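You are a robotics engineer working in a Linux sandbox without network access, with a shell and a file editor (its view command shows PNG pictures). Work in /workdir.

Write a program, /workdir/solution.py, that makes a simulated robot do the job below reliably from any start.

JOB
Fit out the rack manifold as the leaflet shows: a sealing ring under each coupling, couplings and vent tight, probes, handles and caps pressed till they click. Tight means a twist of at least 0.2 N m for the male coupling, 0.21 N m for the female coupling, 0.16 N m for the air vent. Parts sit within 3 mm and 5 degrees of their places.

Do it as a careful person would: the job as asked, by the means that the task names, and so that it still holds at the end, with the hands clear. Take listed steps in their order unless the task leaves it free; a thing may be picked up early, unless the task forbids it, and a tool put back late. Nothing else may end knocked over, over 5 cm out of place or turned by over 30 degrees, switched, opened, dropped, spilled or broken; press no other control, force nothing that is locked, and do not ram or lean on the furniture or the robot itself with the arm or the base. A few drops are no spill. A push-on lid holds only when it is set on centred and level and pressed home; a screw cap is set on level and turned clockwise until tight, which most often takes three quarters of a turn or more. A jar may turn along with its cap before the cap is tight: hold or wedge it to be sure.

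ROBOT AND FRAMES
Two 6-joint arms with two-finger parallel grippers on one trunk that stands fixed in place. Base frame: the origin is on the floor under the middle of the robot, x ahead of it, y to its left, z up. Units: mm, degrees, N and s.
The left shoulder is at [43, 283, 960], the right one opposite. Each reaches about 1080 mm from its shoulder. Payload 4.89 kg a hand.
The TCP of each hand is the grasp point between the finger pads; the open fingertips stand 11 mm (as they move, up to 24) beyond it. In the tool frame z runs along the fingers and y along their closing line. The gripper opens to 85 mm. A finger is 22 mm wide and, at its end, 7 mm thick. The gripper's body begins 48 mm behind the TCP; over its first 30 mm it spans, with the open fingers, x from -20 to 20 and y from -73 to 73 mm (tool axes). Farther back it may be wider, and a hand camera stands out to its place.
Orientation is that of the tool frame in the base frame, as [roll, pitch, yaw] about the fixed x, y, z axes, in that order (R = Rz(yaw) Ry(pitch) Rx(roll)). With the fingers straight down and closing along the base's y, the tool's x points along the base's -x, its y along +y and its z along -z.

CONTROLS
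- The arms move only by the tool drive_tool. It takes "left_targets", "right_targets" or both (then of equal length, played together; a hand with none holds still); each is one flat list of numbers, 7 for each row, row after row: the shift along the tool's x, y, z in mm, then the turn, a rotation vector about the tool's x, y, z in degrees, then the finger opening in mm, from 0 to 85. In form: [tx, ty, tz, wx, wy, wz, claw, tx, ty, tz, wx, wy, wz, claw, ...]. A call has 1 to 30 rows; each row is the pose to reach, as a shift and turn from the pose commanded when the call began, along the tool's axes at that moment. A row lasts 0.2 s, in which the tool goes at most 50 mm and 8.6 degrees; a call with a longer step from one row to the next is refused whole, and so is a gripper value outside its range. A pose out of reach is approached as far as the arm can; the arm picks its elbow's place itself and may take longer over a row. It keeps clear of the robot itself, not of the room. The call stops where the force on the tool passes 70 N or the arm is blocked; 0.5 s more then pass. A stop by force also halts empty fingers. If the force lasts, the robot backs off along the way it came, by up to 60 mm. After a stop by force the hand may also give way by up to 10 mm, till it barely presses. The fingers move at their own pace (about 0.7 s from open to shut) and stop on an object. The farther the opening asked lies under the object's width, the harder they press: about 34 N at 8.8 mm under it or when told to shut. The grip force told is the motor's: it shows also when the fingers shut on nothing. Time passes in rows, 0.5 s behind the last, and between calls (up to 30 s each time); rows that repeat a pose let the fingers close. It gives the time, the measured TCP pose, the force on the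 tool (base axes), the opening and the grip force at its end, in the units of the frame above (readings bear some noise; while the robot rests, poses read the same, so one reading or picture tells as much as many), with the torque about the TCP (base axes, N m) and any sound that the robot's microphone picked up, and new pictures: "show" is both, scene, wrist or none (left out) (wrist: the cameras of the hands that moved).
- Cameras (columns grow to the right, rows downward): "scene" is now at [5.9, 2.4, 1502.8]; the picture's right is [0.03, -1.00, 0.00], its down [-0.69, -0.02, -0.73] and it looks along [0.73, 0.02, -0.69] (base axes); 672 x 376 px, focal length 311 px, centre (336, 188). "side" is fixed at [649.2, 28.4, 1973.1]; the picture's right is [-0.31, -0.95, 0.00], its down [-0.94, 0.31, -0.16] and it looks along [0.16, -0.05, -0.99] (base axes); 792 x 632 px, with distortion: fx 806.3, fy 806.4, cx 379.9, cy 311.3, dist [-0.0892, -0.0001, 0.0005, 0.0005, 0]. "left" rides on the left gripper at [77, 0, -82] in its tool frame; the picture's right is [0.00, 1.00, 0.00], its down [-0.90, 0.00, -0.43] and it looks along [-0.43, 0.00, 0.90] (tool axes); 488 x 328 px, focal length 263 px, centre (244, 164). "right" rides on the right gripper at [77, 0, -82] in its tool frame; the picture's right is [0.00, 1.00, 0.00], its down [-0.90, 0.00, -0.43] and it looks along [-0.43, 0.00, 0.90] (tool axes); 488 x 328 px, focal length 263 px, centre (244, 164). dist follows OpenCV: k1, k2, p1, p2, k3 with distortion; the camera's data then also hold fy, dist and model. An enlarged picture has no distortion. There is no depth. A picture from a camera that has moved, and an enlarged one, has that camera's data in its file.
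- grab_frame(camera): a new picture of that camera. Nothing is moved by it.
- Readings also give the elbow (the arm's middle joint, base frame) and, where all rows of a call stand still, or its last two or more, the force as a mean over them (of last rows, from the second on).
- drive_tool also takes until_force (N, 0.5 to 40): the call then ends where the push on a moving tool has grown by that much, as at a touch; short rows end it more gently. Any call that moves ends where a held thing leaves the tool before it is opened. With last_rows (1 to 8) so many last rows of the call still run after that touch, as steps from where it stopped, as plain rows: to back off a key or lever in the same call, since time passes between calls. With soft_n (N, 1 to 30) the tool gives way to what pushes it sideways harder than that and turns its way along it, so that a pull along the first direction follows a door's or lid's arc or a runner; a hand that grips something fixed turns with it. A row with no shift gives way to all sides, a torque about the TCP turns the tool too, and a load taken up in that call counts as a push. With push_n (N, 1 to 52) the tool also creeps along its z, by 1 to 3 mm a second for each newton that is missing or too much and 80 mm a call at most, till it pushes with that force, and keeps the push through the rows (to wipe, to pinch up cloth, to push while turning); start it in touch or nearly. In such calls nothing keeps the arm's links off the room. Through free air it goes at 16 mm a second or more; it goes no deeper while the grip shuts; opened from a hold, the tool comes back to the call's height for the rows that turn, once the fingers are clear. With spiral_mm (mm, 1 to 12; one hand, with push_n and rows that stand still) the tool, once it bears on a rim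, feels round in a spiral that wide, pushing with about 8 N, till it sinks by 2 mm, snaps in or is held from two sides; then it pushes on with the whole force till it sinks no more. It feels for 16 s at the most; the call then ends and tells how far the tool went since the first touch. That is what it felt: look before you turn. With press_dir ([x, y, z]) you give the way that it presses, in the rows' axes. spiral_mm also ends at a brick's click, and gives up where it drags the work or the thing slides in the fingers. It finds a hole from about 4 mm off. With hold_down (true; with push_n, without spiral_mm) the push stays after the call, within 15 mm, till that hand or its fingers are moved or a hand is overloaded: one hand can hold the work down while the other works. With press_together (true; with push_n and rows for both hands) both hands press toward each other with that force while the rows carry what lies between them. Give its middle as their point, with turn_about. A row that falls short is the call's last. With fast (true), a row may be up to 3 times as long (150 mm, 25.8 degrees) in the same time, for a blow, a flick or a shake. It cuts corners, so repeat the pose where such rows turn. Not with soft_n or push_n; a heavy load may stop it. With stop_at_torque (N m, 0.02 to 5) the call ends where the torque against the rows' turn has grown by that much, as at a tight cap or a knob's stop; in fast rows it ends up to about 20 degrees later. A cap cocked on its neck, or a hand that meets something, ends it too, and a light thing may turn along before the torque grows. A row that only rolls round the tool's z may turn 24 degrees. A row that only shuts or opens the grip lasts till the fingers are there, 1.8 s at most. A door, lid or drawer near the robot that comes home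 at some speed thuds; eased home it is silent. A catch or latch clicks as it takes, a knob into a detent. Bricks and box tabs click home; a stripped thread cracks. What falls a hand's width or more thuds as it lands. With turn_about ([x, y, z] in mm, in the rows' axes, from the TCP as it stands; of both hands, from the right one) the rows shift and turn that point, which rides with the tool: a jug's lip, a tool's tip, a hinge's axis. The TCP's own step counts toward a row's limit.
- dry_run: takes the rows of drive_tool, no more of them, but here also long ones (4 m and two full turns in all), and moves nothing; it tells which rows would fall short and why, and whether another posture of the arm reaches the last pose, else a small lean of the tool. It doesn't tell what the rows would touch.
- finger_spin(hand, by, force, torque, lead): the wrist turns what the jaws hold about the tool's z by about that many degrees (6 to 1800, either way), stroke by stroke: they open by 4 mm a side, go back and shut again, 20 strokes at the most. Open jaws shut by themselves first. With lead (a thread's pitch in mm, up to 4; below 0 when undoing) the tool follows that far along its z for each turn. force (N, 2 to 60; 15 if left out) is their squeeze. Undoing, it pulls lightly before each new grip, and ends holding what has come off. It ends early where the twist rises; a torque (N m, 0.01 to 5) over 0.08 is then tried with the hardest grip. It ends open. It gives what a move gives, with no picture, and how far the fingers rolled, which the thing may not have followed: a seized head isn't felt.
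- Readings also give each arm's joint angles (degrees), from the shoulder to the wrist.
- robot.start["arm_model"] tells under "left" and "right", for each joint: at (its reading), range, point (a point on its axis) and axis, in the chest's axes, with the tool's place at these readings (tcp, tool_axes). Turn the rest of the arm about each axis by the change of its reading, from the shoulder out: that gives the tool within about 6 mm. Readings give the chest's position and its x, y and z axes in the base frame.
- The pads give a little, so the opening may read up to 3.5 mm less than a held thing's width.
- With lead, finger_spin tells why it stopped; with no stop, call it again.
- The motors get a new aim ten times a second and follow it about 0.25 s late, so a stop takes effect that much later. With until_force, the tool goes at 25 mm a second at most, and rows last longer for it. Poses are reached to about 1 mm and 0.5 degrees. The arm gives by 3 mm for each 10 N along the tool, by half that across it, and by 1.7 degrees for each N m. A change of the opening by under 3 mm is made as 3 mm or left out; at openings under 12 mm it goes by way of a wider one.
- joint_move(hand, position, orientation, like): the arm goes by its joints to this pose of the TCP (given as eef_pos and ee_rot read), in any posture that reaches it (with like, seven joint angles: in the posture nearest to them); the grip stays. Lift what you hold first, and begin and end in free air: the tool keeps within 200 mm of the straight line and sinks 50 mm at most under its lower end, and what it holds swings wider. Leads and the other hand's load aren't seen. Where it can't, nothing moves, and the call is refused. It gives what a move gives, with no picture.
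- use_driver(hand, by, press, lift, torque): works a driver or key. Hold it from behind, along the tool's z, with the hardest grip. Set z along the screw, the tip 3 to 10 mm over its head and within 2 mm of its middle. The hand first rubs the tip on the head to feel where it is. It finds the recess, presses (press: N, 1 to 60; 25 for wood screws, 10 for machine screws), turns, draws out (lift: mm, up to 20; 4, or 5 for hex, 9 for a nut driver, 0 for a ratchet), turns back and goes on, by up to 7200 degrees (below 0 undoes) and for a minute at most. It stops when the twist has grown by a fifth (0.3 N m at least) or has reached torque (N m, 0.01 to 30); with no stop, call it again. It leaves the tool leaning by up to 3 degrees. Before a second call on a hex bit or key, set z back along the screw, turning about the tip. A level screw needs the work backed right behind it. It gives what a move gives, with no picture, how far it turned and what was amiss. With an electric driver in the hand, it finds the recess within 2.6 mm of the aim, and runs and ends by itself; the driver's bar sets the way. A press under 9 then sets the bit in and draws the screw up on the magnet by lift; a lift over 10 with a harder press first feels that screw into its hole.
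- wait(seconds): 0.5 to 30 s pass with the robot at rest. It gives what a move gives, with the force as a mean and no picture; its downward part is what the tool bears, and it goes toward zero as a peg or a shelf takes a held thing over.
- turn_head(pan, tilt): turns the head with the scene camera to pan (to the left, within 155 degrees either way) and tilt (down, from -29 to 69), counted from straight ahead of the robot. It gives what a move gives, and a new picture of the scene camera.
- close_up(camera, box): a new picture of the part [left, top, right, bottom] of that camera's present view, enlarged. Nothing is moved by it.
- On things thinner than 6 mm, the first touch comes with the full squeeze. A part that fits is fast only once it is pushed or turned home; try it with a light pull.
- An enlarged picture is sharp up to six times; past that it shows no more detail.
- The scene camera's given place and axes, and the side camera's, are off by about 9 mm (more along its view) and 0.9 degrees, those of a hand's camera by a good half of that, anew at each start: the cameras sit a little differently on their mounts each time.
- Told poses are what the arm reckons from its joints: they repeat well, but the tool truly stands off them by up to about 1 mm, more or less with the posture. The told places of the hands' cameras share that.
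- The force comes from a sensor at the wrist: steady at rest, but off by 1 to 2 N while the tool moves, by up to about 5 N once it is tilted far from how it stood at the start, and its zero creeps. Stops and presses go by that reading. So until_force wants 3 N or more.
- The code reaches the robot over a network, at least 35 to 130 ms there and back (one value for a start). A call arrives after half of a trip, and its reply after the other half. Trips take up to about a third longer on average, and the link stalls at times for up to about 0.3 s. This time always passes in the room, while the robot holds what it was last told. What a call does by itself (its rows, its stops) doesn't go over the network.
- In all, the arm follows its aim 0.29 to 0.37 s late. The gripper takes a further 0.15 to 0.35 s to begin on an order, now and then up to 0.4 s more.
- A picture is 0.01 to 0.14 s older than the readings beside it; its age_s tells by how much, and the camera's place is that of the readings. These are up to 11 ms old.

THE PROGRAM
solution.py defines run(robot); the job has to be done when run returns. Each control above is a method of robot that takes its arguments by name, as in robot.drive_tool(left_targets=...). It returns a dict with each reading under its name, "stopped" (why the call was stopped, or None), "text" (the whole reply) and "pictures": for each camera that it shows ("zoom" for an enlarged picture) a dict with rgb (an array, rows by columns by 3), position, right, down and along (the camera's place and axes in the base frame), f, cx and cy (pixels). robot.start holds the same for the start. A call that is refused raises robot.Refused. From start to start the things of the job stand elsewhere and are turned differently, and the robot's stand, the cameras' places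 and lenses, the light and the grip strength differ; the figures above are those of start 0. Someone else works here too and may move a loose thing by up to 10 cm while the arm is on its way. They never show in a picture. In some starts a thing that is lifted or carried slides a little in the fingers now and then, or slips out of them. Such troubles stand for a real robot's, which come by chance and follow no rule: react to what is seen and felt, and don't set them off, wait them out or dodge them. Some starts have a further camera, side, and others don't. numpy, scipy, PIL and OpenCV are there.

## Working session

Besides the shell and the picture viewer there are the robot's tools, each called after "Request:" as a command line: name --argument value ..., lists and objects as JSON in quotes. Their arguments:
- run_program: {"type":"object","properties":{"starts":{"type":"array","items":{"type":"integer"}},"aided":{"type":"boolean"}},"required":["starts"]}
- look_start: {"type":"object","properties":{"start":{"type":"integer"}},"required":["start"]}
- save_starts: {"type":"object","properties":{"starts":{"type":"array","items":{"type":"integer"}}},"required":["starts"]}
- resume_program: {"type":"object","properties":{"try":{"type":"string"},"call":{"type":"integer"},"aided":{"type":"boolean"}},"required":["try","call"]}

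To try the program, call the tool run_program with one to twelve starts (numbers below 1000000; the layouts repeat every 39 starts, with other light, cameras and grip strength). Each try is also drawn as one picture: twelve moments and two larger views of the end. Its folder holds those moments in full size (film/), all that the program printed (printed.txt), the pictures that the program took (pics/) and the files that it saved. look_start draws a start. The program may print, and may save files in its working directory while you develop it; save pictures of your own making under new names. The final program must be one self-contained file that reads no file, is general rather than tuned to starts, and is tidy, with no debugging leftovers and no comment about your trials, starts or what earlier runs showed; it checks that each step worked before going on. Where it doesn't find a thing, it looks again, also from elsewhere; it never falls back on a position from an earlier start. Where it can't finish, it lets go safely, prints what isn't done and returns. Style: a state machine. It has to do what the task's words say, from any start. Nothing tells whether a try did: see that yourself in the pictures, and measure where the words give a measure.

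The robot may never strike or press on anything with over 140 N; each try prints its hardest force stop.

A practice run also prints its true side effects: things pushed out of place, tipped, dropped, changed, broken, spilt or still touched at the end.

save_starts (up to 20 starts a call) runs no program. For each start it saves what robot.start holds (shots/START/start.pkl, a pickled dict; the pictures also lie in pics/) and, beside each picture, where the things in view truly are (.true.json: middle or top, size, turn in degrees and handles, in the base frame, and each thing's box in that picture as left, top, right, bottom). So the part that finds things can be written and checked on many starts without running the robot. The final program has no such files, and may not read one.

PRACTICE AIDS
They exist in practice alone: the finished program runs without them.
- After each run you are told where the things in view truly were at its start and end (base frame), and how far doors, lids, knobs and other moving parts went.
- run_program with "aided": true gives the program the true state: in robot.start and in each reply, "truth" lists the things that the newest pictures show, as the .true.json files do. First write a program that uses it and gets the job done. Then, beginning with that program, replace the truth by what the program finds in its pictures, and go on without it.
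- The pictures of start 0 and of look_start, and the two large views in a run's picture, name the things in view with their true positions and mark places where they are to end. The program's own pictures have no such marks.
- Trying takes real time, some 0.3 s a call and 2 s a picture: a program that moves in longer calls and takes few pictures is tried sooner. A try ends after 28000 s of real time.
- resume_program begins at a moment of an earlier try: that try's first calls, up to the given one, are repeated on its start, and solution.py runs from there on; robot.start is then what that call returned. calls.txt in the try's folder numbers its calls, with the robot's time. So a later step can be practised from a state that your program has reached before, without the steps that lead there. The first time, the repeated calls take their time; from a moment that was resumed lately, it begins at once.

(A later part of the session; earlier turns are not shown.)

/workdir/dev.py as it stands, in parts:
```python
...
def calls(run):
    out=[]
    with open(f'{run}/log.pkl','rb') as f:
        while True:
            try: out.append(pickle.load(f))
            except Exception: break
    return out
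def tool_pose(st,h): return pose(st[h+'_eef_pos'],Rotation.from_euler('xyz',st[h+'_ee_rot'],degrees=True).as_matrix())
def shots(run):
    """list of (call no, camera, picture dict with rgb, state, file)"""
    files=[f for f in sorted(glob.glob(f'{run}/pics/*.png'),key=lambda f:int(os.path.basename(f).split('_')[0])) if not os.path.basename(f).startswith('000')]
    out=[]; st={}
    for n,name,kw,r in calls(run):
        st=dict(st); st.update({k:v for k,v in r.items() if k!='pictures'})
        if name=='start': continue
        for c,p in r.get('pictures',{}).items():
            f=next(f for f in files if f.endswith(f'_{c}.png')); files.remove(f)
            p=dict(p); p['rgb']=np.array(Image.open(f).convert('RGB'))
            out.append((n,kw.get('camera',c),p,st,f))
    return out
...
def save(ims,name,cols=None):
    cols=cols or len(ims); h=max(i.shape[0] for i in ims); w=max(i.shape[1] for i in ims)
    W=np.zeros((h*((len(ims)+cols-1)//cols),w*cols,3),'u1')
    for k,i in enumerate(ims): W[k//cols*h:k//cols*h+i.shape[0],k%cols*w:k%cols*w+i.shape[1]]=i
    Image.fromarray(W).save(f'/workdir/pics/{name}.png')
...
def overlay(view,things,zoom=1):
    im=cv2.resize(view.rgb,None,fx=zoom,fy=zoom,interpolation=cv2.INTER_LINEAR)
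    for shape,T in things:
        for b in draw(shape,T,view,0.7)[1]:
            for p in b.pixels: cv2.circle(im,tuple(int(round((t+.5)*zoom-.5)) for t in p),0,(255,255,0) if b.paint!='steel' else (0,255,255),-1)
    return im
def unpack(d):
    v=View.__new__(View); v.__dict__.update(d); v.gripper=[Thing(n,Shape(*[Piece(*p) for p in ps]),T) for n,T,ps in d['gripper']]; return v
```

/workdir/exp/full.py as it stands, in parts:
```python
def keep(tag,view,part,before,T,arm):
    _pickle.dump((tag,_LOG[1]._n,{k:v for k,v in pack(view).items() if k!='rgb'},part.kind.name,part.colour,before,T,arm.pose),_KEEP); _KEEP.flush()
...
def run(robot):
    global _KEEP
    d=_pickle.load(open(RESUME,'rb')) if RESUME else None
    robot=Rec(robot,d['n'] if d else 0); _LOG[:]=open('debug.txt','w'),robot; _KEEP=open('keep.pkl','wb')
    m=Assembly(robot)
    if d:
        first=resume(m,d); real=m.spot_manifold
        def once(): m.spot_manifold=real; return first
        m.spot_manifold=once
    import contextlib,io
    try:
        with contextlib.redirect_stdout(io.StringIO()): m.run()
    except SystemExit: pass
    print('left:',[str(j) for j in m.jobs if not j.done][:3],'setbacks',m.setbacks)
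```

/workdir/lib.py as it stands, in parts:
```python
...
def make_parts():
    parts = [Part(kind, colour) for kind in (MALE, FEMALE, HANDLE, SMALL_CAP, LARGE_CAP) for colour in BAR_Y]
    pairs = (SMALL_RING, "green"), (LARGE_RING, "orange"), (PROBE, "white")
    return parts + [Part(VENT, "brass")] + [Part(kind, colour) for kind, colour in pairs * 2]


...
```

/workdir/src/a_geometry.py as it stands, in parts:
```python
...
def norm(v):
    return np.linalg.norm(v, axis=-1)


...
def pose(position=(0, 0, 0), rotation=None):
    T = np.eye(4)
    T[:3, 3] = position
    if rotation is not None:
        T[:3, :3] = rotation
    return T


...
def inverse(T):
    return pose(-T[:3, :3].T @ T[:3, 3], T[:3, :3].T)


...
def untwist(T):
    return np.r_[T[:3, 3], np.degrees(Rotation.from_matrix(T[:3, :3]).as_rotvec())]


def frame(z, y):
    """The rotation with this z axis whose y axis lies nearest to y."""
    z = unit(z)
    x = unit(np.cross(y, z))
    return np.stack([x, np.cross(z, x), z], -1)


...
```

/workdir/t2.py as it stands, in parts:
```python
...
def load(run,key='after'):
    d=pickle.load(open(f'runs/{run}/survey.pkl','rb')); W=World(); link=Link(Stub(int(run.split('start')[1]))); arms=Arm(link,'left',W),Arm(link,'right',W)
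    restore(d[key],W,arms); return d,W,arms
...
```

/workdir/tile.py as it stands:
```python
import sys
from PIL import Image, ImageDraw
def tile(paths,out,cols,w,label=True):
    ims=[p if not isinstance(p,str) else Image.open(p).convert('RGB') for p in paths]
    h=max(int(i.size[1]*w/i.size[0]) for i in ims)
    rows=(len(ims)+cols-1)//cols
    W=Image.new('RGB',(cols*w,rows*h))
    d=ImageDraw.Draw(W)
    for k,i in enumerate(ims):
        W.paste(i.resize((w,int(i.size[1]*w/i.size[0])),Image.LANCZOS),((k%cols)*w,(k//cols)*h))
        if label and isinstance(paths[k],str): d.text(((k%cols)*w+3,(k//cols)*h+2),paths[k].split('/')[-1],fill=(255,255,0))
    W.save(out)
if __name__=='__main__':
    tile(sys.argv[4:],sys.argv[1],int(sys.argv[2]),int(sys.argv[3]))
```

```bash
cd /workdir && cat > hv.py <<'E'
"""hv.py RUN n n n...: pictures at these call numbers, with the in-hand model (yellow=fit) if kept"""
from dev import *
import sys
run='runs/'+sys.argv[1]; ns=[int(a) for a in sys.argv[2:]]
K={}
with open(run+'/keep.pkl','rb') as f:
    while True:
        try: k=pickle.load(f); K[k[1]]=k
        except Exception: break
C=calls(run); fs=sorted([f for f in glob.glob(run+'/pics/*.png') if not os.path.basename(f).startswith('000')],key=lambda f:int(os.path.basename(f).split('_')[0]))
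pic={}; i=0
for n,name,kw,r in C:
    if name=='start': continue
    for c in r.get('pictures',{}):
        while i<len(fs) and not fs[i].endswith(f'_{c}.png'): i+=1
        if i<len(fs): pic[n]=fs[i]; i+=1
ims=[]
for n in ns:
    m=max(k for k in pic if k<=n); im=np.array(Image.open(pic[m]).convert('RGB'))
    if m in K:
        tag,_,d,kind,col,before,T,A=K[m]; v=unpack(dict(d,rgb=im)); p=next(p for p in make_parts() if p.kind.name==kind)
        im=overlay(v,[(p.shape,before)])
    im=cv2.resize(im,(488,328)); cv2.putText(im,str(m),(4,18),0,0.6,(255,255,0),2); ims.append(im)
save(ims,'m1',min(len(ims),4))
E
python3 hv.py 019_start0 405 409 412 433 358 360 382 384; grep -B12 -E "left the tool|has slid|has slipped" runs/019_start{0,6,8}/debug.txt | grep -E "grip|in hand|SETBACK" | cut -d/ -f2- | sed 's/debug.txt//;s/019_start//' | cut -c1-175 | tail -32
```

```text
0/- 430   grip red male coupling width 22.6 of 22 force 27.3 tilt 0 cost 0.2 patch on pad [ 0.  0. -4.] F [-0.6 -0.3  0.5]
0/- 433   in hand red male coupling q 0.50 (0.39) open 22.6 shift 2.8 [0.24 0.17 0.87] axis [ 2.87 -0.03  0.08]
0/: 434 SETBACK FIT red male coupling on the return bar | the left arm was stopped: stopped in row 5 (left hand): the held thing left the tool; the commanded pose is now the m
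0/- 792   grip brass air vent width 31.4 of 32 force 25.8 tilt 30 cost 3.1 patch on pad [ 6. -0. -9.] F [2.6 0.6 1.4]
0/: 794 SETBACK MOVE_PART brass air vent on the return bar | the right arm was stopped: stopped in row 2 (right hand): the held thing left the tool; the commanded pose is now 
0/- 839   grip brass air vent width 31.8 of 32 force 32.7 tilt 0 cost 0.2 patch on pad [ 0.  0. -7.] F [0.7 1.4 1.9]
0/- 842   in hand brass air vent q 0.62 (0.53) open 31.8 shift 1.0 [ 0.3   0.53 -0.11] axis [ 0.88 -0.27  0.01]
0/- 846   in hand brass air vent q 0.59 (0.36) open 31.8 shift 4.6 [ 2.42  0.41 -0.31] axis [ 3.23 -0.02  0.1 ]
0/: 846 SETBACK FIT brass air vent on the return bar | the brass air vent has slid in the fingers
0/-1085   grip white probe width 17.8 of 18 force 23.4 tilt 60 cost 6.0 patch on pad [-4.   0.  -1.5] F [1.5 4.6 1.2]
0/-1088   in hand white probe q 0.28 (0.27) open 17.8 shift 0.6 [-0.08  0.24 -0.07] axis [ 1.43 -0.04 -0.79]
0/-1094 SETBACK FIT white probe on the return bar | the place for the white probe on the return bar is not where it was
0/:1095 SETBACK RECOVER white probe on the return bar | the right arm was stopped: stopped in row 17 (right hand): the held thing left the tool; the commanded pose is now the 
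6/-1448   grip brass air vent width 31.4 of 32 force 32.0 tilt 40 cost 2.6 patch on pad [  6.   0. -12.] F [-2.4  1.8 -0.9]
6/-1451   in hand brass air vent q 0.66 (0.51) open 31.4 shift 2.4 [0.57 0.18 0.94] axis [-1.48  0.4  -1.68]
6/-1453   in hand brass air vent q 0.25 (0.17) open 31.4 shift 2.2 [-0.21  0.51  0.56] axis [-1.42  0.68 -1.49]
6/-1475   grip brass air vent width 32.0 of 32 force 32.3 tilt 0 cost 0.6 patch on pad [ 0.  0. -7.] F [-0.1  1.2  1. ]
6/:1477 SETBACK FIT brass air vent on the return bar | the left arm was stopped: stopped in row 2 (left hand): the held thing left the tool; the commanded pose is now the meas
8/- 930   grip white probe width 17.6 of 18 force 30.8 tilt 0 cost 0.6 patch on pad [ 4.   0.  -4.5] F [0.6 0.2 0.6]
8/: 932 SETBACK MOVE_PART orange large ring on the supply bar | the white probe has slipped
8/-1205   grip blue male coupling width 22.8 of 22 force 32.2 tilt 0 cost 0.3 patch on pad [ 0.  0. -4.] F [ 0.1 -0.3  1.5]
8/-1208   in hand blue male coupling q 0.64 (0.55) open 22.8 shift 2.3 [-0.18  0.13  1.1 ] axis [ 2.05 -0.12  0.03]
8/-1212   in hand blue male coupling q 0.51 (0.21) open 22.8 shift 3.4 [-1.87 -0.89 -0.81] axis [-0.01 -0.03 -0.  ]
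8/:1212 SETBACK FIT blue male coupling on the supply bar | the blue male coupling has slid in the fingers
8/-1234   grip blue male coupling width 22.8 of 22 force 32.7 tilt 0 cost 0.3 patch on pad [ 0.  0. -4.] F [-0.4 -0.4  0.6]
8/-1237   in hand blue male coupling q 0.63 (0.56) open 22.8 shift 1.3 [-0.22 -0.19  0.22] axis [ 1.51 -0.85  0.03]
8/-1241   in hand blue male coupling q 0.56 (0.22) open 22.8 shift 2.9 [-1.77 -0.73 -0.78] axis [ 2.02 -0.06  0.03]
8/:1241 SETBACK FIT blue male coupling on the supply bar | the blue male coupling has slid in the fingers
8/-1661   grip blue small cap width 20.8 of 21 force 31.3 tilt 0 cost 0.4 patch on pad [ 0.  0. -4.] F [-1.   0.9  2.3]
8/-1664   in hand blue small cap q 0.81 (0.42) open 20.8 shift 1.1 [-0.05  0.96  0.24] axis [-2.38 -0.47  0.05]
8/-1668   in hand blue small cap q 0.72 (0.25) open 20.8 shift 2.0 [-1.78  0.41 -0.54] axis [ 1.19 -0.37  0.01]
8/:1668 SETBACK FIT blue small cap on the supply bar | the blue small cap has slid in the fingers
```

View /workdir/pics/m1.png

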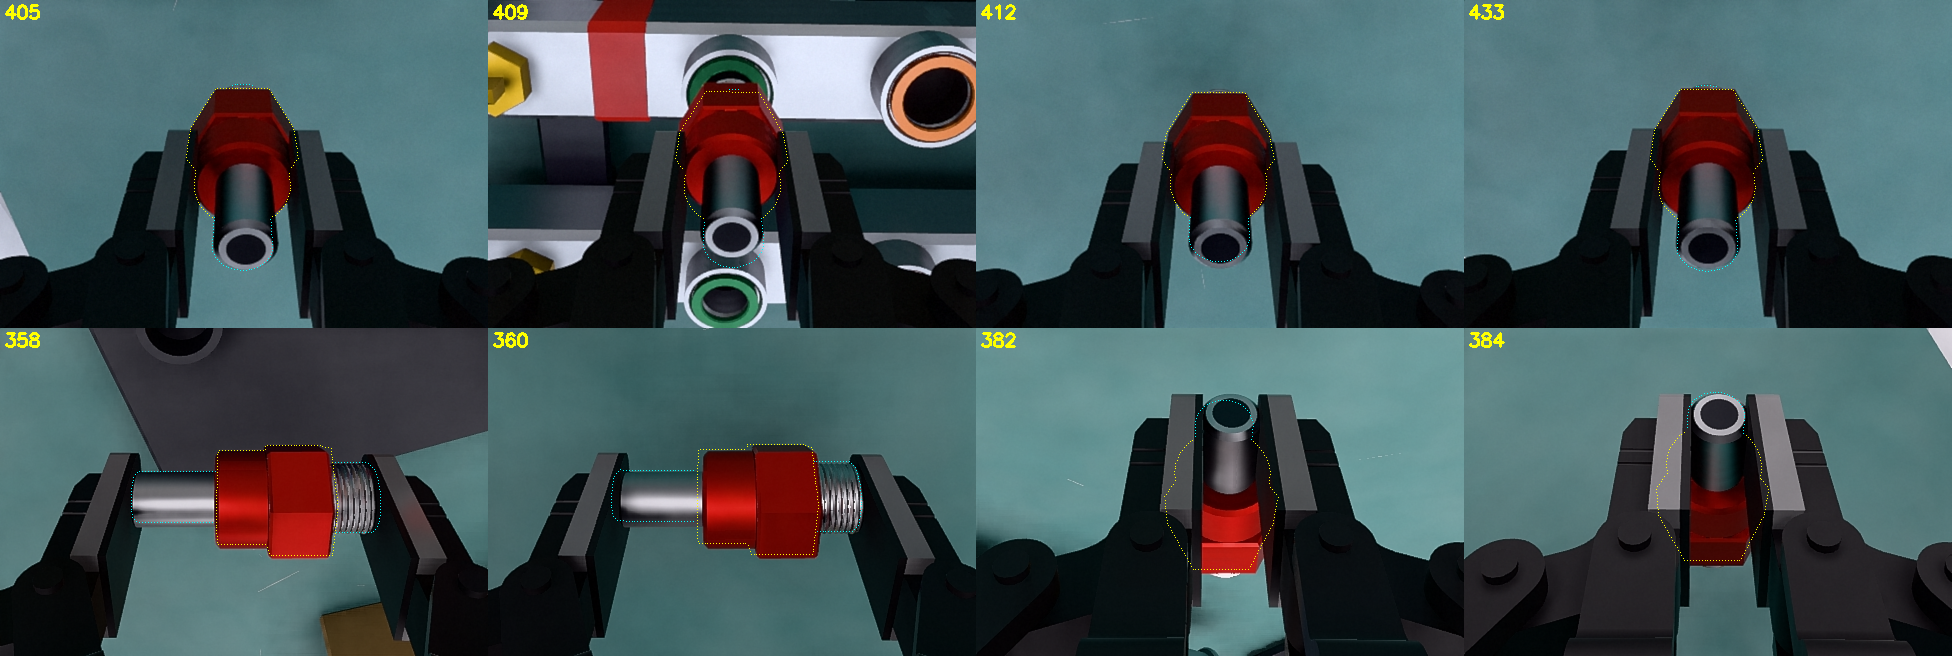

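```bash
cd /workdir && cat > t9.py <<'E'
from dev import *
for run in ('019_start0','019_start8'):
    C=calls('runs/'+run); st={}; D=[]; it={}
    for n,name,kw,r in C:
        if name=='start':
            for h in ('left','right'):
                p=r['pictures'][h]; it[h]=inverse(tool_pose(r,h))@pose(p['position'],frame(p['along'],p['down']))
        if name in('close_up','grab_frame') and kw['camera'] in it:
            h=kw['camera']; p=list(r['pictures'].values())[0]; A=pose(p['position'],frame(p['along'],p['down']))@inverse(it[h])
            d=untwist(inverse(tool_pose(st,h))@A); D.append((n,norm(d[:3]),norm(d[3:]),last,p.get('age_s',0)))
            if (run,n) in [('019_start0',k) for k in (405,409,846)]+[('019_start8',k) for k in (1212,1241,1668)]: print(n,d,p.get('age_s'))
        st.update(r); last=name=='drive_tool'
    D=np.array(D); m=D[:,3]>0
    print(run,'first pic after move: shift pct',np.percentile(D[m,1],[50,75,90,99,100]),'rot',np.percentile(D[m,2],[50,90,100]),'age',np.percentile(D[:,4],[0,50,100]))
print([k for k in r.keys()][:30]); print([ (name,[k for k in r if 'eef' in k]) for n,name,kw,r in C[200:206]])
E
python3 t9.py; grep -v -E "identify|CHOOSE_JOB|PLAN |bare" runs/019_start6/debug.txt | awk '$1>=130 && $1<=256' | cut -c1-230 | grep -v -E "cap|coupling|handle|vent" | head -40
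```

```text
405 [ 0.69  0.39 -0.05 -0.03  0.07  0.01] 0.022
409 [ 1.02  0.04  0.02  0.11  0.01 -0.02] 0.029
846 [ 1.01 -0.95  0.29 -0.1   0.11 -0.11] 0.024
019_start0 first pic after move: shift pct [1.32 2.93 3.28 3.62 3.95] rot [0.11 0.17 0.32] age [0.02 0.03 0.05]
1212 [-1.95 -0.78  0.17  0.11 -0.08 -0.02] 0.044
1241 [-1.79 -0.74  0.2   0.04  0.   -0.02] 0.027
1668 [-2.89  1.66 -0.15 -0.05 -0.15  0.03] 0.052
019_start8 first pic after move: shift pct [1.04 2.34 3.22 3.55 3.84] rot [0.16 0.22 0.3 ] age [0.02 0.04 0.06]
['stopped', 'text', 'clock', 'left_eef_pos', 'left_ee_rot', 'left_ft_force', 'left_wrist_torque', 'left_opening', 'left_finger_force', 'left_joint angles', 'left_elbow', 'right_eef_pos', 'right_ee_rot', 'right_ft_force', 'right_wrist_torque', 'right_opening', 'right_finger_force', 'right_joint angles', 'right_elbow', "right joints allow a turn about the tool's z of", 'chest position', 'chest axes', 'head pan, tilt', 'truth', 'pictures', 'real']
[('close_up', []), ('drive_tool', ['left_eef_pos', 'right_eef_pos']), ('grab_frame', []), ('close_up', []), ('drive_tool', ['left_eef_pos', 'right_eef_pos']), ('grab_frame', [])]
 134   rest orange large ring [ 0.   -1.18 -2.7 ] lean 0.8 q 0.79 -> 0.69 False
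 134   rest orange large ring [-0.66 -1.06 -2.93] lean 1.0 q 0.82 -> 0.70 False
 198   rest orange large ring [ 0.17 -0.35  0.66] lean 2.4 q 0.81 -> 0.76 False
 198   rest green small ring [-0.25  0.42 -0.84] lean 2.4 q 0.77 -> 0.67 False
 205   rest white probe [ 0.16  0.56 -1.11] lean 1.0 q 0.66 -> 0.65 True
 217   rest orange large ring [ 0.14  0.47 -1.55] lean 2.7 q 0.80 -> 0.70 False
 217   rest green small ring [ 0.39  0.19 -2.22] lean 2.4 q 0.71 -> 0.61 False
 217   rest white probe [0.03 0.08 0.49] lean 1.0 q 0.66 -> 0.65 True
 217     green small ring (array([773.9, 311.8, 762.8]), array([-0.38,  0.08,  0.92]), 0.7)
 217     orange large ring (array([780.4, 366. , 762.6]), array([-0.03, -0.03,  1.  ]), 0.8)
 217     white probe (array([688.1, 315.3, 748.6]), array([ 0.33,  0.94, -0.  ]), 0.65)
 217     green small ring (array([835.7, 305. , 763.3]), array([-0.03, -0.03,  1.  ]), 0.71)
 217     orange large ring (array([843.1, 359.9, 761.1]), array([ 0., -0.,  1.]), 0.76)
 217     white probe (array([783.4, 211.3, 748.6]), array([-0.45, -0.89,  0.  ]), 0.65)
 217 BRING_NEARER left  t=241 real=194
 217   drag [-100.   30.    0.] []
 224 SETBACK BRING_NEARER green small ring on the return bar | the right arm was stopped: it fell short of its goal
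 224 RECOVER right  t=267 real=209
 224 LOCATE right green small ring on the return bar t=267 real=209
 225 SETBACK LOCATE green small ring on the return bar | the right arm was stopped: it fell short of its goal
 225 RECOVER right  t=273 real=212
 225 LOCATE right green small ring on the return bar t=273 real=212
 235   rest orange large ring [ 0.15  0.56 -1.24] lean 2.9 q 0.75 -> 0.67 False
 235   rest white probe [0.43 0.23 1.09] lean 1.5 q 0.57 -> 0.51 True
 235   rest green small ring [-0.24  0.17 -2.36] lean 3.0 q 0.72 -> 0.63 False
 235   located green small ring (array([775.06, 311.56, 766.45]), array([-0.32,  0.18,  0.93]), 0.6)
 235   moves left None None
 235   moves right None None
 245   rest orange large ring [-0.93  0.55 -2.39] lean 2.2 q 0.74 -> 0.67 False
 245   rest white probe [ 0.12  0.37 -0.1 ] lean 3.9 q 0.54 -> 0.54 True
 245   rest green small ring [-0.06  0.25 -2.66] lean 3.0 q 0.72 -> 0.62 False
 245   rest orange large ring [ 0.47  0.49 -2.54] lean 1.7 q 0.78 -> 0.69 False
 245   moves left None None
 245   moves right None None
 255   rest orange large ring [-0.65  0.67 -1.92] lean 1.1 q 0.81 -> 0.76 False
 255   rest white probe [0.49 0.01 0.89] lean 0.2 q 0.56 -> 0.55 True
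 255   rest green small ring [-0.29  0.02 -2.05] lean 3.5 q 0.71 -> 0.62 False
 255   rest orange large ring [ 0.65  0.47 -2.03] lean 3.3 q 0.80 -> 0.68 False
 255   moves left None None
 255   moves right None None
```

```bash
cd /workdir && ls && wc -l src/*.py
```

```text
build.py
dev.py
ed.py
exp
fake.py
hv.py
last.py
lib.py
ortho_all.py
pics
runs
shots
solution.py
src
start0
t1.py
t2.py
t3.py
t4.py
t5.py
t6.py
t7.py
t8.py
t9.py
t_kin.py
tile.py
util_dump.py
zo.py
   109 src/a_geometry.py
    65 src/b_kinematics.py
   118 src/c_camera.py
   199 src/d_shapes.py
   231 src/e_fitting.py
   150 src/f_parts.py
   221 src/g_world.py
   296 src/h_arm.py
   232 src/j_survey.py
   227 src/k_grips.py
   102 src/l_handling.py
   189 src/m_mounting.py
   316 src/n_machine.py
  2455 total
```

```bash
cd /workdir && cat src/a_geometry.py src/b_kinematics.py src/c_camera.py
```

```text
import collections
import copy
import enum
import functools
import itertools
import math
from dataclasses import dataclass, field

import cv2
import numpy as np
from scipy import ndimage
from scipy.optimize import least_squares
from scipy.spatial import ConvexHull
from scipy.spatial.transform import Rotation

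# ---------------------------------------------------------------------------
# Geometry. Poses are 4 x 4 matrices, lengths are in mm, angles in degrees.
# ---------------------------------------------------------------------------

EX, EY, EZ = np.eye(3)


def unit(v):
    v = np.asarray(v, float)
    return v / np.maximum(np.linalg.norm(v, axis=-1, keepdims=True), 1e-12)


def norm(v):
    return np.linalg.norm(v, axis=-1)


def turn(axis, degrees):
    return Rotation.from_rotvec(unit(axis) * math.radians(degrees)).as_matrix()


def pose(position=(0, 0, 0), rotation=None):
    T = np.eye(4)
    T[:3, 3] = position
    if rotation is not None:
        T[:3, :3] = rotation
    return T


def flat_pose(x, y, z, yaw):
    return pose((x, y, z), turn(EZ, yaw))


def inverse(T):
    return pose(-T[:3, :3].T @ T[:3, 3], T[:3, :3].T)


def apply(T, points):
    return np.asarray(points, float) @ T[:3, :3].T + T[:3, 3]


def carried(poses, points):
    """The points as each of an array of poses carries them."""
    poses = np.asarray(poses)
    return points @ np.swapaxes(poses[..., :3, :3], -1, -2) + poses[..., None, :3, 3]


def shifted(T, shift):
    """The pose moved along the base axes; an array of shifts gives an array of poses."""
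    shift = np.asarray(shift, float)
    moved = np.array(np.broadcast_to(T, np.broadcast_shapes(np.shape(T), shift.shape[:-1] + (4, 4))))
    moved[..., :3, 3] += shift
    return moved


def twist(vector):
    """A pose from a shift and a rotation vector in degrees."""
    return pose(vector[:3], Rotation.from_rotvec(np.radians(vector[3:6])).as_matrix())


def untwist(T):
    return np.r_[T[:3, 3], np.degrees(Rotation.from_matrix(T[:3, :3]).as_rotvec())]


def frame(z, y):
    """The rotation with this z axis whose y axis lies nearest to y."""
    z = unit(z)
    x = unit(np.cross(y, z))
    return np.stack([x, np.cross(z, x), z], -1)


def fingers_down(point, closing=EY):
    return pose(point, frame(-EZ, closing))


def heading(degrees):
    return np.array([math.cos(math.radians(degrees)), math.sin(math.radians(degrees)), 0.0])


def bearing(v):
    return math.degrees(math.atan2(v[1], v[0]))


def angle_between(a, b):
    return math.degrees(math.acos(np.clip(unit(a) @ unit(b), -1, 1)))


def wrap(degrees, period=360.0):
    return (degrees + period / 2) % period - period / 2


def blend(A, B, share):
    step = untwist(inverse(A) @ B)
    return A @ twist(step * share)


# ---------------------------------------------------------------------------
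# Arm kinematics
# ---------------------------------------------------------------------------

class Kinematics:
    """Closed-form model of one arm in its elbow-up posture; the left arm mirrors the right."""

    def __init__(self, model, chest):
        point, axis = np.array(model["point"]), np.array(model["axis"])
        self.mirror = np.array([1.0, -np.sign(point[0, 1]), 1.0])
        self.base = (point[0] + chest) * self.mirror
        self.limits = np.array(model["range"])[[0, 1, 3, 4, 5, 6]]
        across = unit(axis[1])
        in_plane = lambda v: norm(v - (v @ across) * across)
        self.upper = in_plane(point[3] - point[1])
        self.fore = in_plane(point[4] - point[3])
        self.side = abs((point[5] - point[0]) @ across)
        self.wrist_side = abs((point[5] - point[4]) @ across)
        tcp = np.array(model["tcp"])
        self.wrist = abs((tcp - point[5]) @ unit(axis[5]))
        self.hand = abs((tcp - point[5]) @ unit(axis[6]))

    def solve(self, poses):
        """Joint angles, spare reach in mm, and the wrist and elbow points for an array of poses."""
        T = np.asarray(poses)
        x, z = T[..., :3, 0] * self.mirror, T[..., :3, 2] * self.mirror
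        centre = T[..., :3, 3] * self.mirror - self.hand * z - self.base
        span = np.maximum(norm(centre[..., :2]), self.side + 1)
        q1 = np.arctan2(centre[..., 1], centre[..., 0]) - np.arcsin(self.side / span)
        out = np.stack([np.cos(q1), np.sin(q1), 0 * q1], -1)
        across = np.cross(EZ, out)
        q5 = np.arccos(np.clip((z * across).sum(-1), -1, 1))
        link = unit(np.cross(z, across))
        pitch = np.arctan2(-link[..., 2], (link * out).sum(-1))
        knuckle = centre - self.wrist * link
        r, h = (knuckle * out).sum(-1), knuckle[..., 2]
        reach = np.hypot(r, h)
        bend = (reach ** 2 - self.upper ** 2 - self.fore ** 2) / (2 * self.upper * self.fore)
        q3 = np.arccos(np.clip(bend, -1, 1))
        q2 = np.arctan2(r, h) - np.arctan2(self.fore * np.sin(q3), self.upper + self.fore * np.cos(q3))
        q6 = np.arctan2((np.cross(-link, x) * z).sum(-1), -(link * x).sum(-1))
        joints = np.degrees(np.stack([q1, q2, q3, q2 + q3 - pitch, q5, q6], -1))
        elbow = self.upper * (np.sin(q2)[..., None] * out + np.cos(q2)[..., None] * EZ)
        points = np.stack([centre, knuckle, knuckle - self.wrist_side * across, elbow], -2)
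        return joints, self.upper + self.fore - reach, (points + self.base) * self.mirror

    def reaches(self, poses, spare=8.0):
        joints, slack, _ = self.solve(poses)
        within = ((joints > self.limits[:, 0] + 4) & (joints < self.limits[:, 1] - 4)).all(-1)
        return within & (slack > spare) & (slack < 560) & (abs(joints[..., 4] - 82) < 57)

    def forward(self, joints):
        q1, q2, q3, q4, q5, q6 = joints
        out = heading(q1)
        across = np.cross(EZ, out)
        ray = lambda a: math.sin(math.radians(a)) * out + math.cos(math.radians(a)) * EZ
        link = ray(q2 + q3 - q4 + 90)
        z = turn(link, 90 - q5) @ -ray(q2 + q3 - q4)
        x = turn(z, q6) @ -link
        position = (self.base + self.upper * ray(q2) + self.fore * ray(q2 + q3) + self.side * across
                    + self.wrist * link + self.hand * z)
        x, z = x * self.mirror, z * self.mirror
        return pose(position * self.mirror, np.stack([x, np.cross(z, x), z], -1))


# ---------------------------------------------------------------------------
# Pictures
# ---------------------------------------------------------------------------

class View:
    """One picture with its camera; mount is the camera's correction found by calibration."""

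    def __init__(self, picture, mount=None, balance=(1.0, 1.0, 1.0)):
        self.rgb, self.balance = np.asarray(picture["rgb"]), np.float32(balance)
        self.gripper = []
        self.told = pose(picture["position"], frame(picture["along"], picture["down"]))
        self.mount = np.eye(4) if mount is None else mount
        self.f = float(picture["f"])
        self.centre = np.array([picture["cx"], picture["cy"]], float) - 0.5
        self.size = np.array(self.rgb.shape[1::-1])

    @property
    def pose(self):
        return self.told @ self.mount

    @property
    def eye(self):
        return self.pose[:3, 3]

    def project(self, points):
        p = apply(inverse(self.pose), points)
        return p[..., :2] / np.maximum(p[..., 2:], 1.0) * self.f + self.centre

    def rays(self, pixels):
        p = (np.asarray(pixels, float) - self.centre) / self.f
        return unit(np.concatenate([p, np.ones_like(p[..., :1])], -1) @ self.pose[:3, :3].T)

    def on_level(self, pixels, z):
        rays = self.rays(pixels)
        return self.eye + rays * (z - self.eye[2]) / np.minimum(rays[..., 2:], -1e-3)

    def scale(self, point):
        """Pixels per mm at this point."""
        return self.f / max(apply(inverse(self.pose), point)[2], 1.0)

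    def shows(self, points, border=0):
        p = self.project(points)
        return ((p >= border) & (p <= self.size - 1 - border)).all(-1)

    def colours(self):
        """Red, green and blue with the cast taken out, in units of the table's brightness."""
        image = cv2.GaussianBlur(self.rgb.astype(np.float32), (0, 0), 0.7) * self.balance + 10
        r, g, b = np.moveaxis(image[::3, ::3], -1, 0)
        plain = abs(b - g) < 0.1 * (b + g)
        table, tray = plain & (g - r > 0.1 * (g + r)), plain & (abs(g - r) < 0.05 * (g + r))
        level = 125.0
        if table.mean() > 0.04:
            level = np.percentile(g[table], 65)
        elif tray.mean() > 0.2:
            level = 1.8 * np.percentile(g[tray], 50)
        return image / np.float32(np.clip(level, 70, 180))

    def contrasts(self):
        """For each paint an image that is near 1 on that paint and near 0 or below elsewhere."""
        r, g, b = np.moveaxis(self.colours, -1, 0)
        rg, gb = (r - g) / (r + g), (g - b) / (g + b)
        coloured = np.maximum(abs(gb) - 0.06, 0) * 12 + np.maximum(abs(rg) - 0.03, 0) * 10
        return {"red": (rg - 0.6 * gb.clip(0) - 0.05) / 0.5, "blue": np.minimum((-gb - 0.06) / 0.24, (b - g) / 0.25),
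                "brass": (gb - 0.05 - 2 * np.maximum(rg - 0.2, 0)) / 0.4,
                "orange": np.minimum(rg / 0.19, gb / 0.13) - np.maximum(rg - 0.33, 0) * 10,
                "green": np.minimum((gb - 0.01) / 0.12, -rg / 0.2), "tan": np.minimum(gb / 0.16, (rg + 0.06) / 0.12),
                "white": np.minimum((r - 0.65) / 0.75, 2 - coloured), "steel": np.minimum((g - 0.45) / 0.5, 1.2 - coloured),
                "table": np.minimum(-rg / 0.12, 2 - 14 * abs(gb)),
                "black": np.minimum((1.1 - g) / 0.5, np.minimum(1.2 + 10 * rg, 2 - 10 * np.maximum(abs(gb), rg)))}

    def edges(self, paint):
        """The image in which a paint's border falls off, or all colours for one that mirrors its surroundings."""
        if paint == "steel":
            return self.colours
        return self.contrasts[paint].clip(-0.4, 1.3)

    def share(self, paint):
        """How surely each pixel has this paint, from 0 to 1."""
        return ((self.contrasts[paint] - 0.25) * 2).clip(0, 1)


def colour_balance(rgb):
    """The gains that give the table its own hue in this picture."""
    r, g, b = np.moveaxis(np.asarray(rgb, np.float32) + 10, -1, 0)
    table = (g - r > 0.08 * (g + r)) & (abs(b - g) < 0.1 * (b + g)) & (g > 60)
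    if table.mean() < 0.02:
        return np.ones(3)
    return np.array([np.clip(0.72 / np.median((r / g)[table]), 0.93, 1.07), 1.0, 0.99 / np.median((b / g)[table])])


def sample(image, pixels):
    """Bilinear lookup at an array of (column, row) places."""
    p = np.asarray(pixels, np.float32)
    grid = p.reshape(-1, p.shape[-2], 2)
    out = cv2.remap(image, grid, None, cv2.INTER_LINEAR, borderMode=cv2.BORDER_REPLICATE)
    return out.reshape(p.shape[:-1] + image.shape[2:])


def find_edges(image, pixels, normals, reach):
    """How far along each normal the image falls most steeply, and by how much it falls there."""
    step = max(reach / 7.0, 0.7)
    count = int(math.ceil(reach / step))
    along = np.arange(-count - 3, count + 4) * step
    profile = sample(image, pixels[:, None] + normals[:, None] * along[:, None]).astype(np.float32)
    kernel = np.array([0.35, 0.8, 1.0, 0, -1.0, -0.8, -0.35], np.float32) / 2.15
    fall = np.lib.stride_tricks.sliding_window_view(profile, 7, axis=1) @ kernel
    if fall.ndim == 3:
        fall = norm(fall)
    along = along[3:-3]
    best = np.argmax(fall * (1 - 0.5 * (along / along[-1]) ** 2), 1).clip(1, len(along) - 2)
    rows = np.arange(len(best))
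    a, b, c = fall[rows, best - 1], fall[rows, best], fall[rows, best + 1]
    fine = np.clip(0.5 * (a - c) / np.minimum(a - 2 * b + c, -1e-6), -1, 1)
    return along[best] + fine * step, b
```

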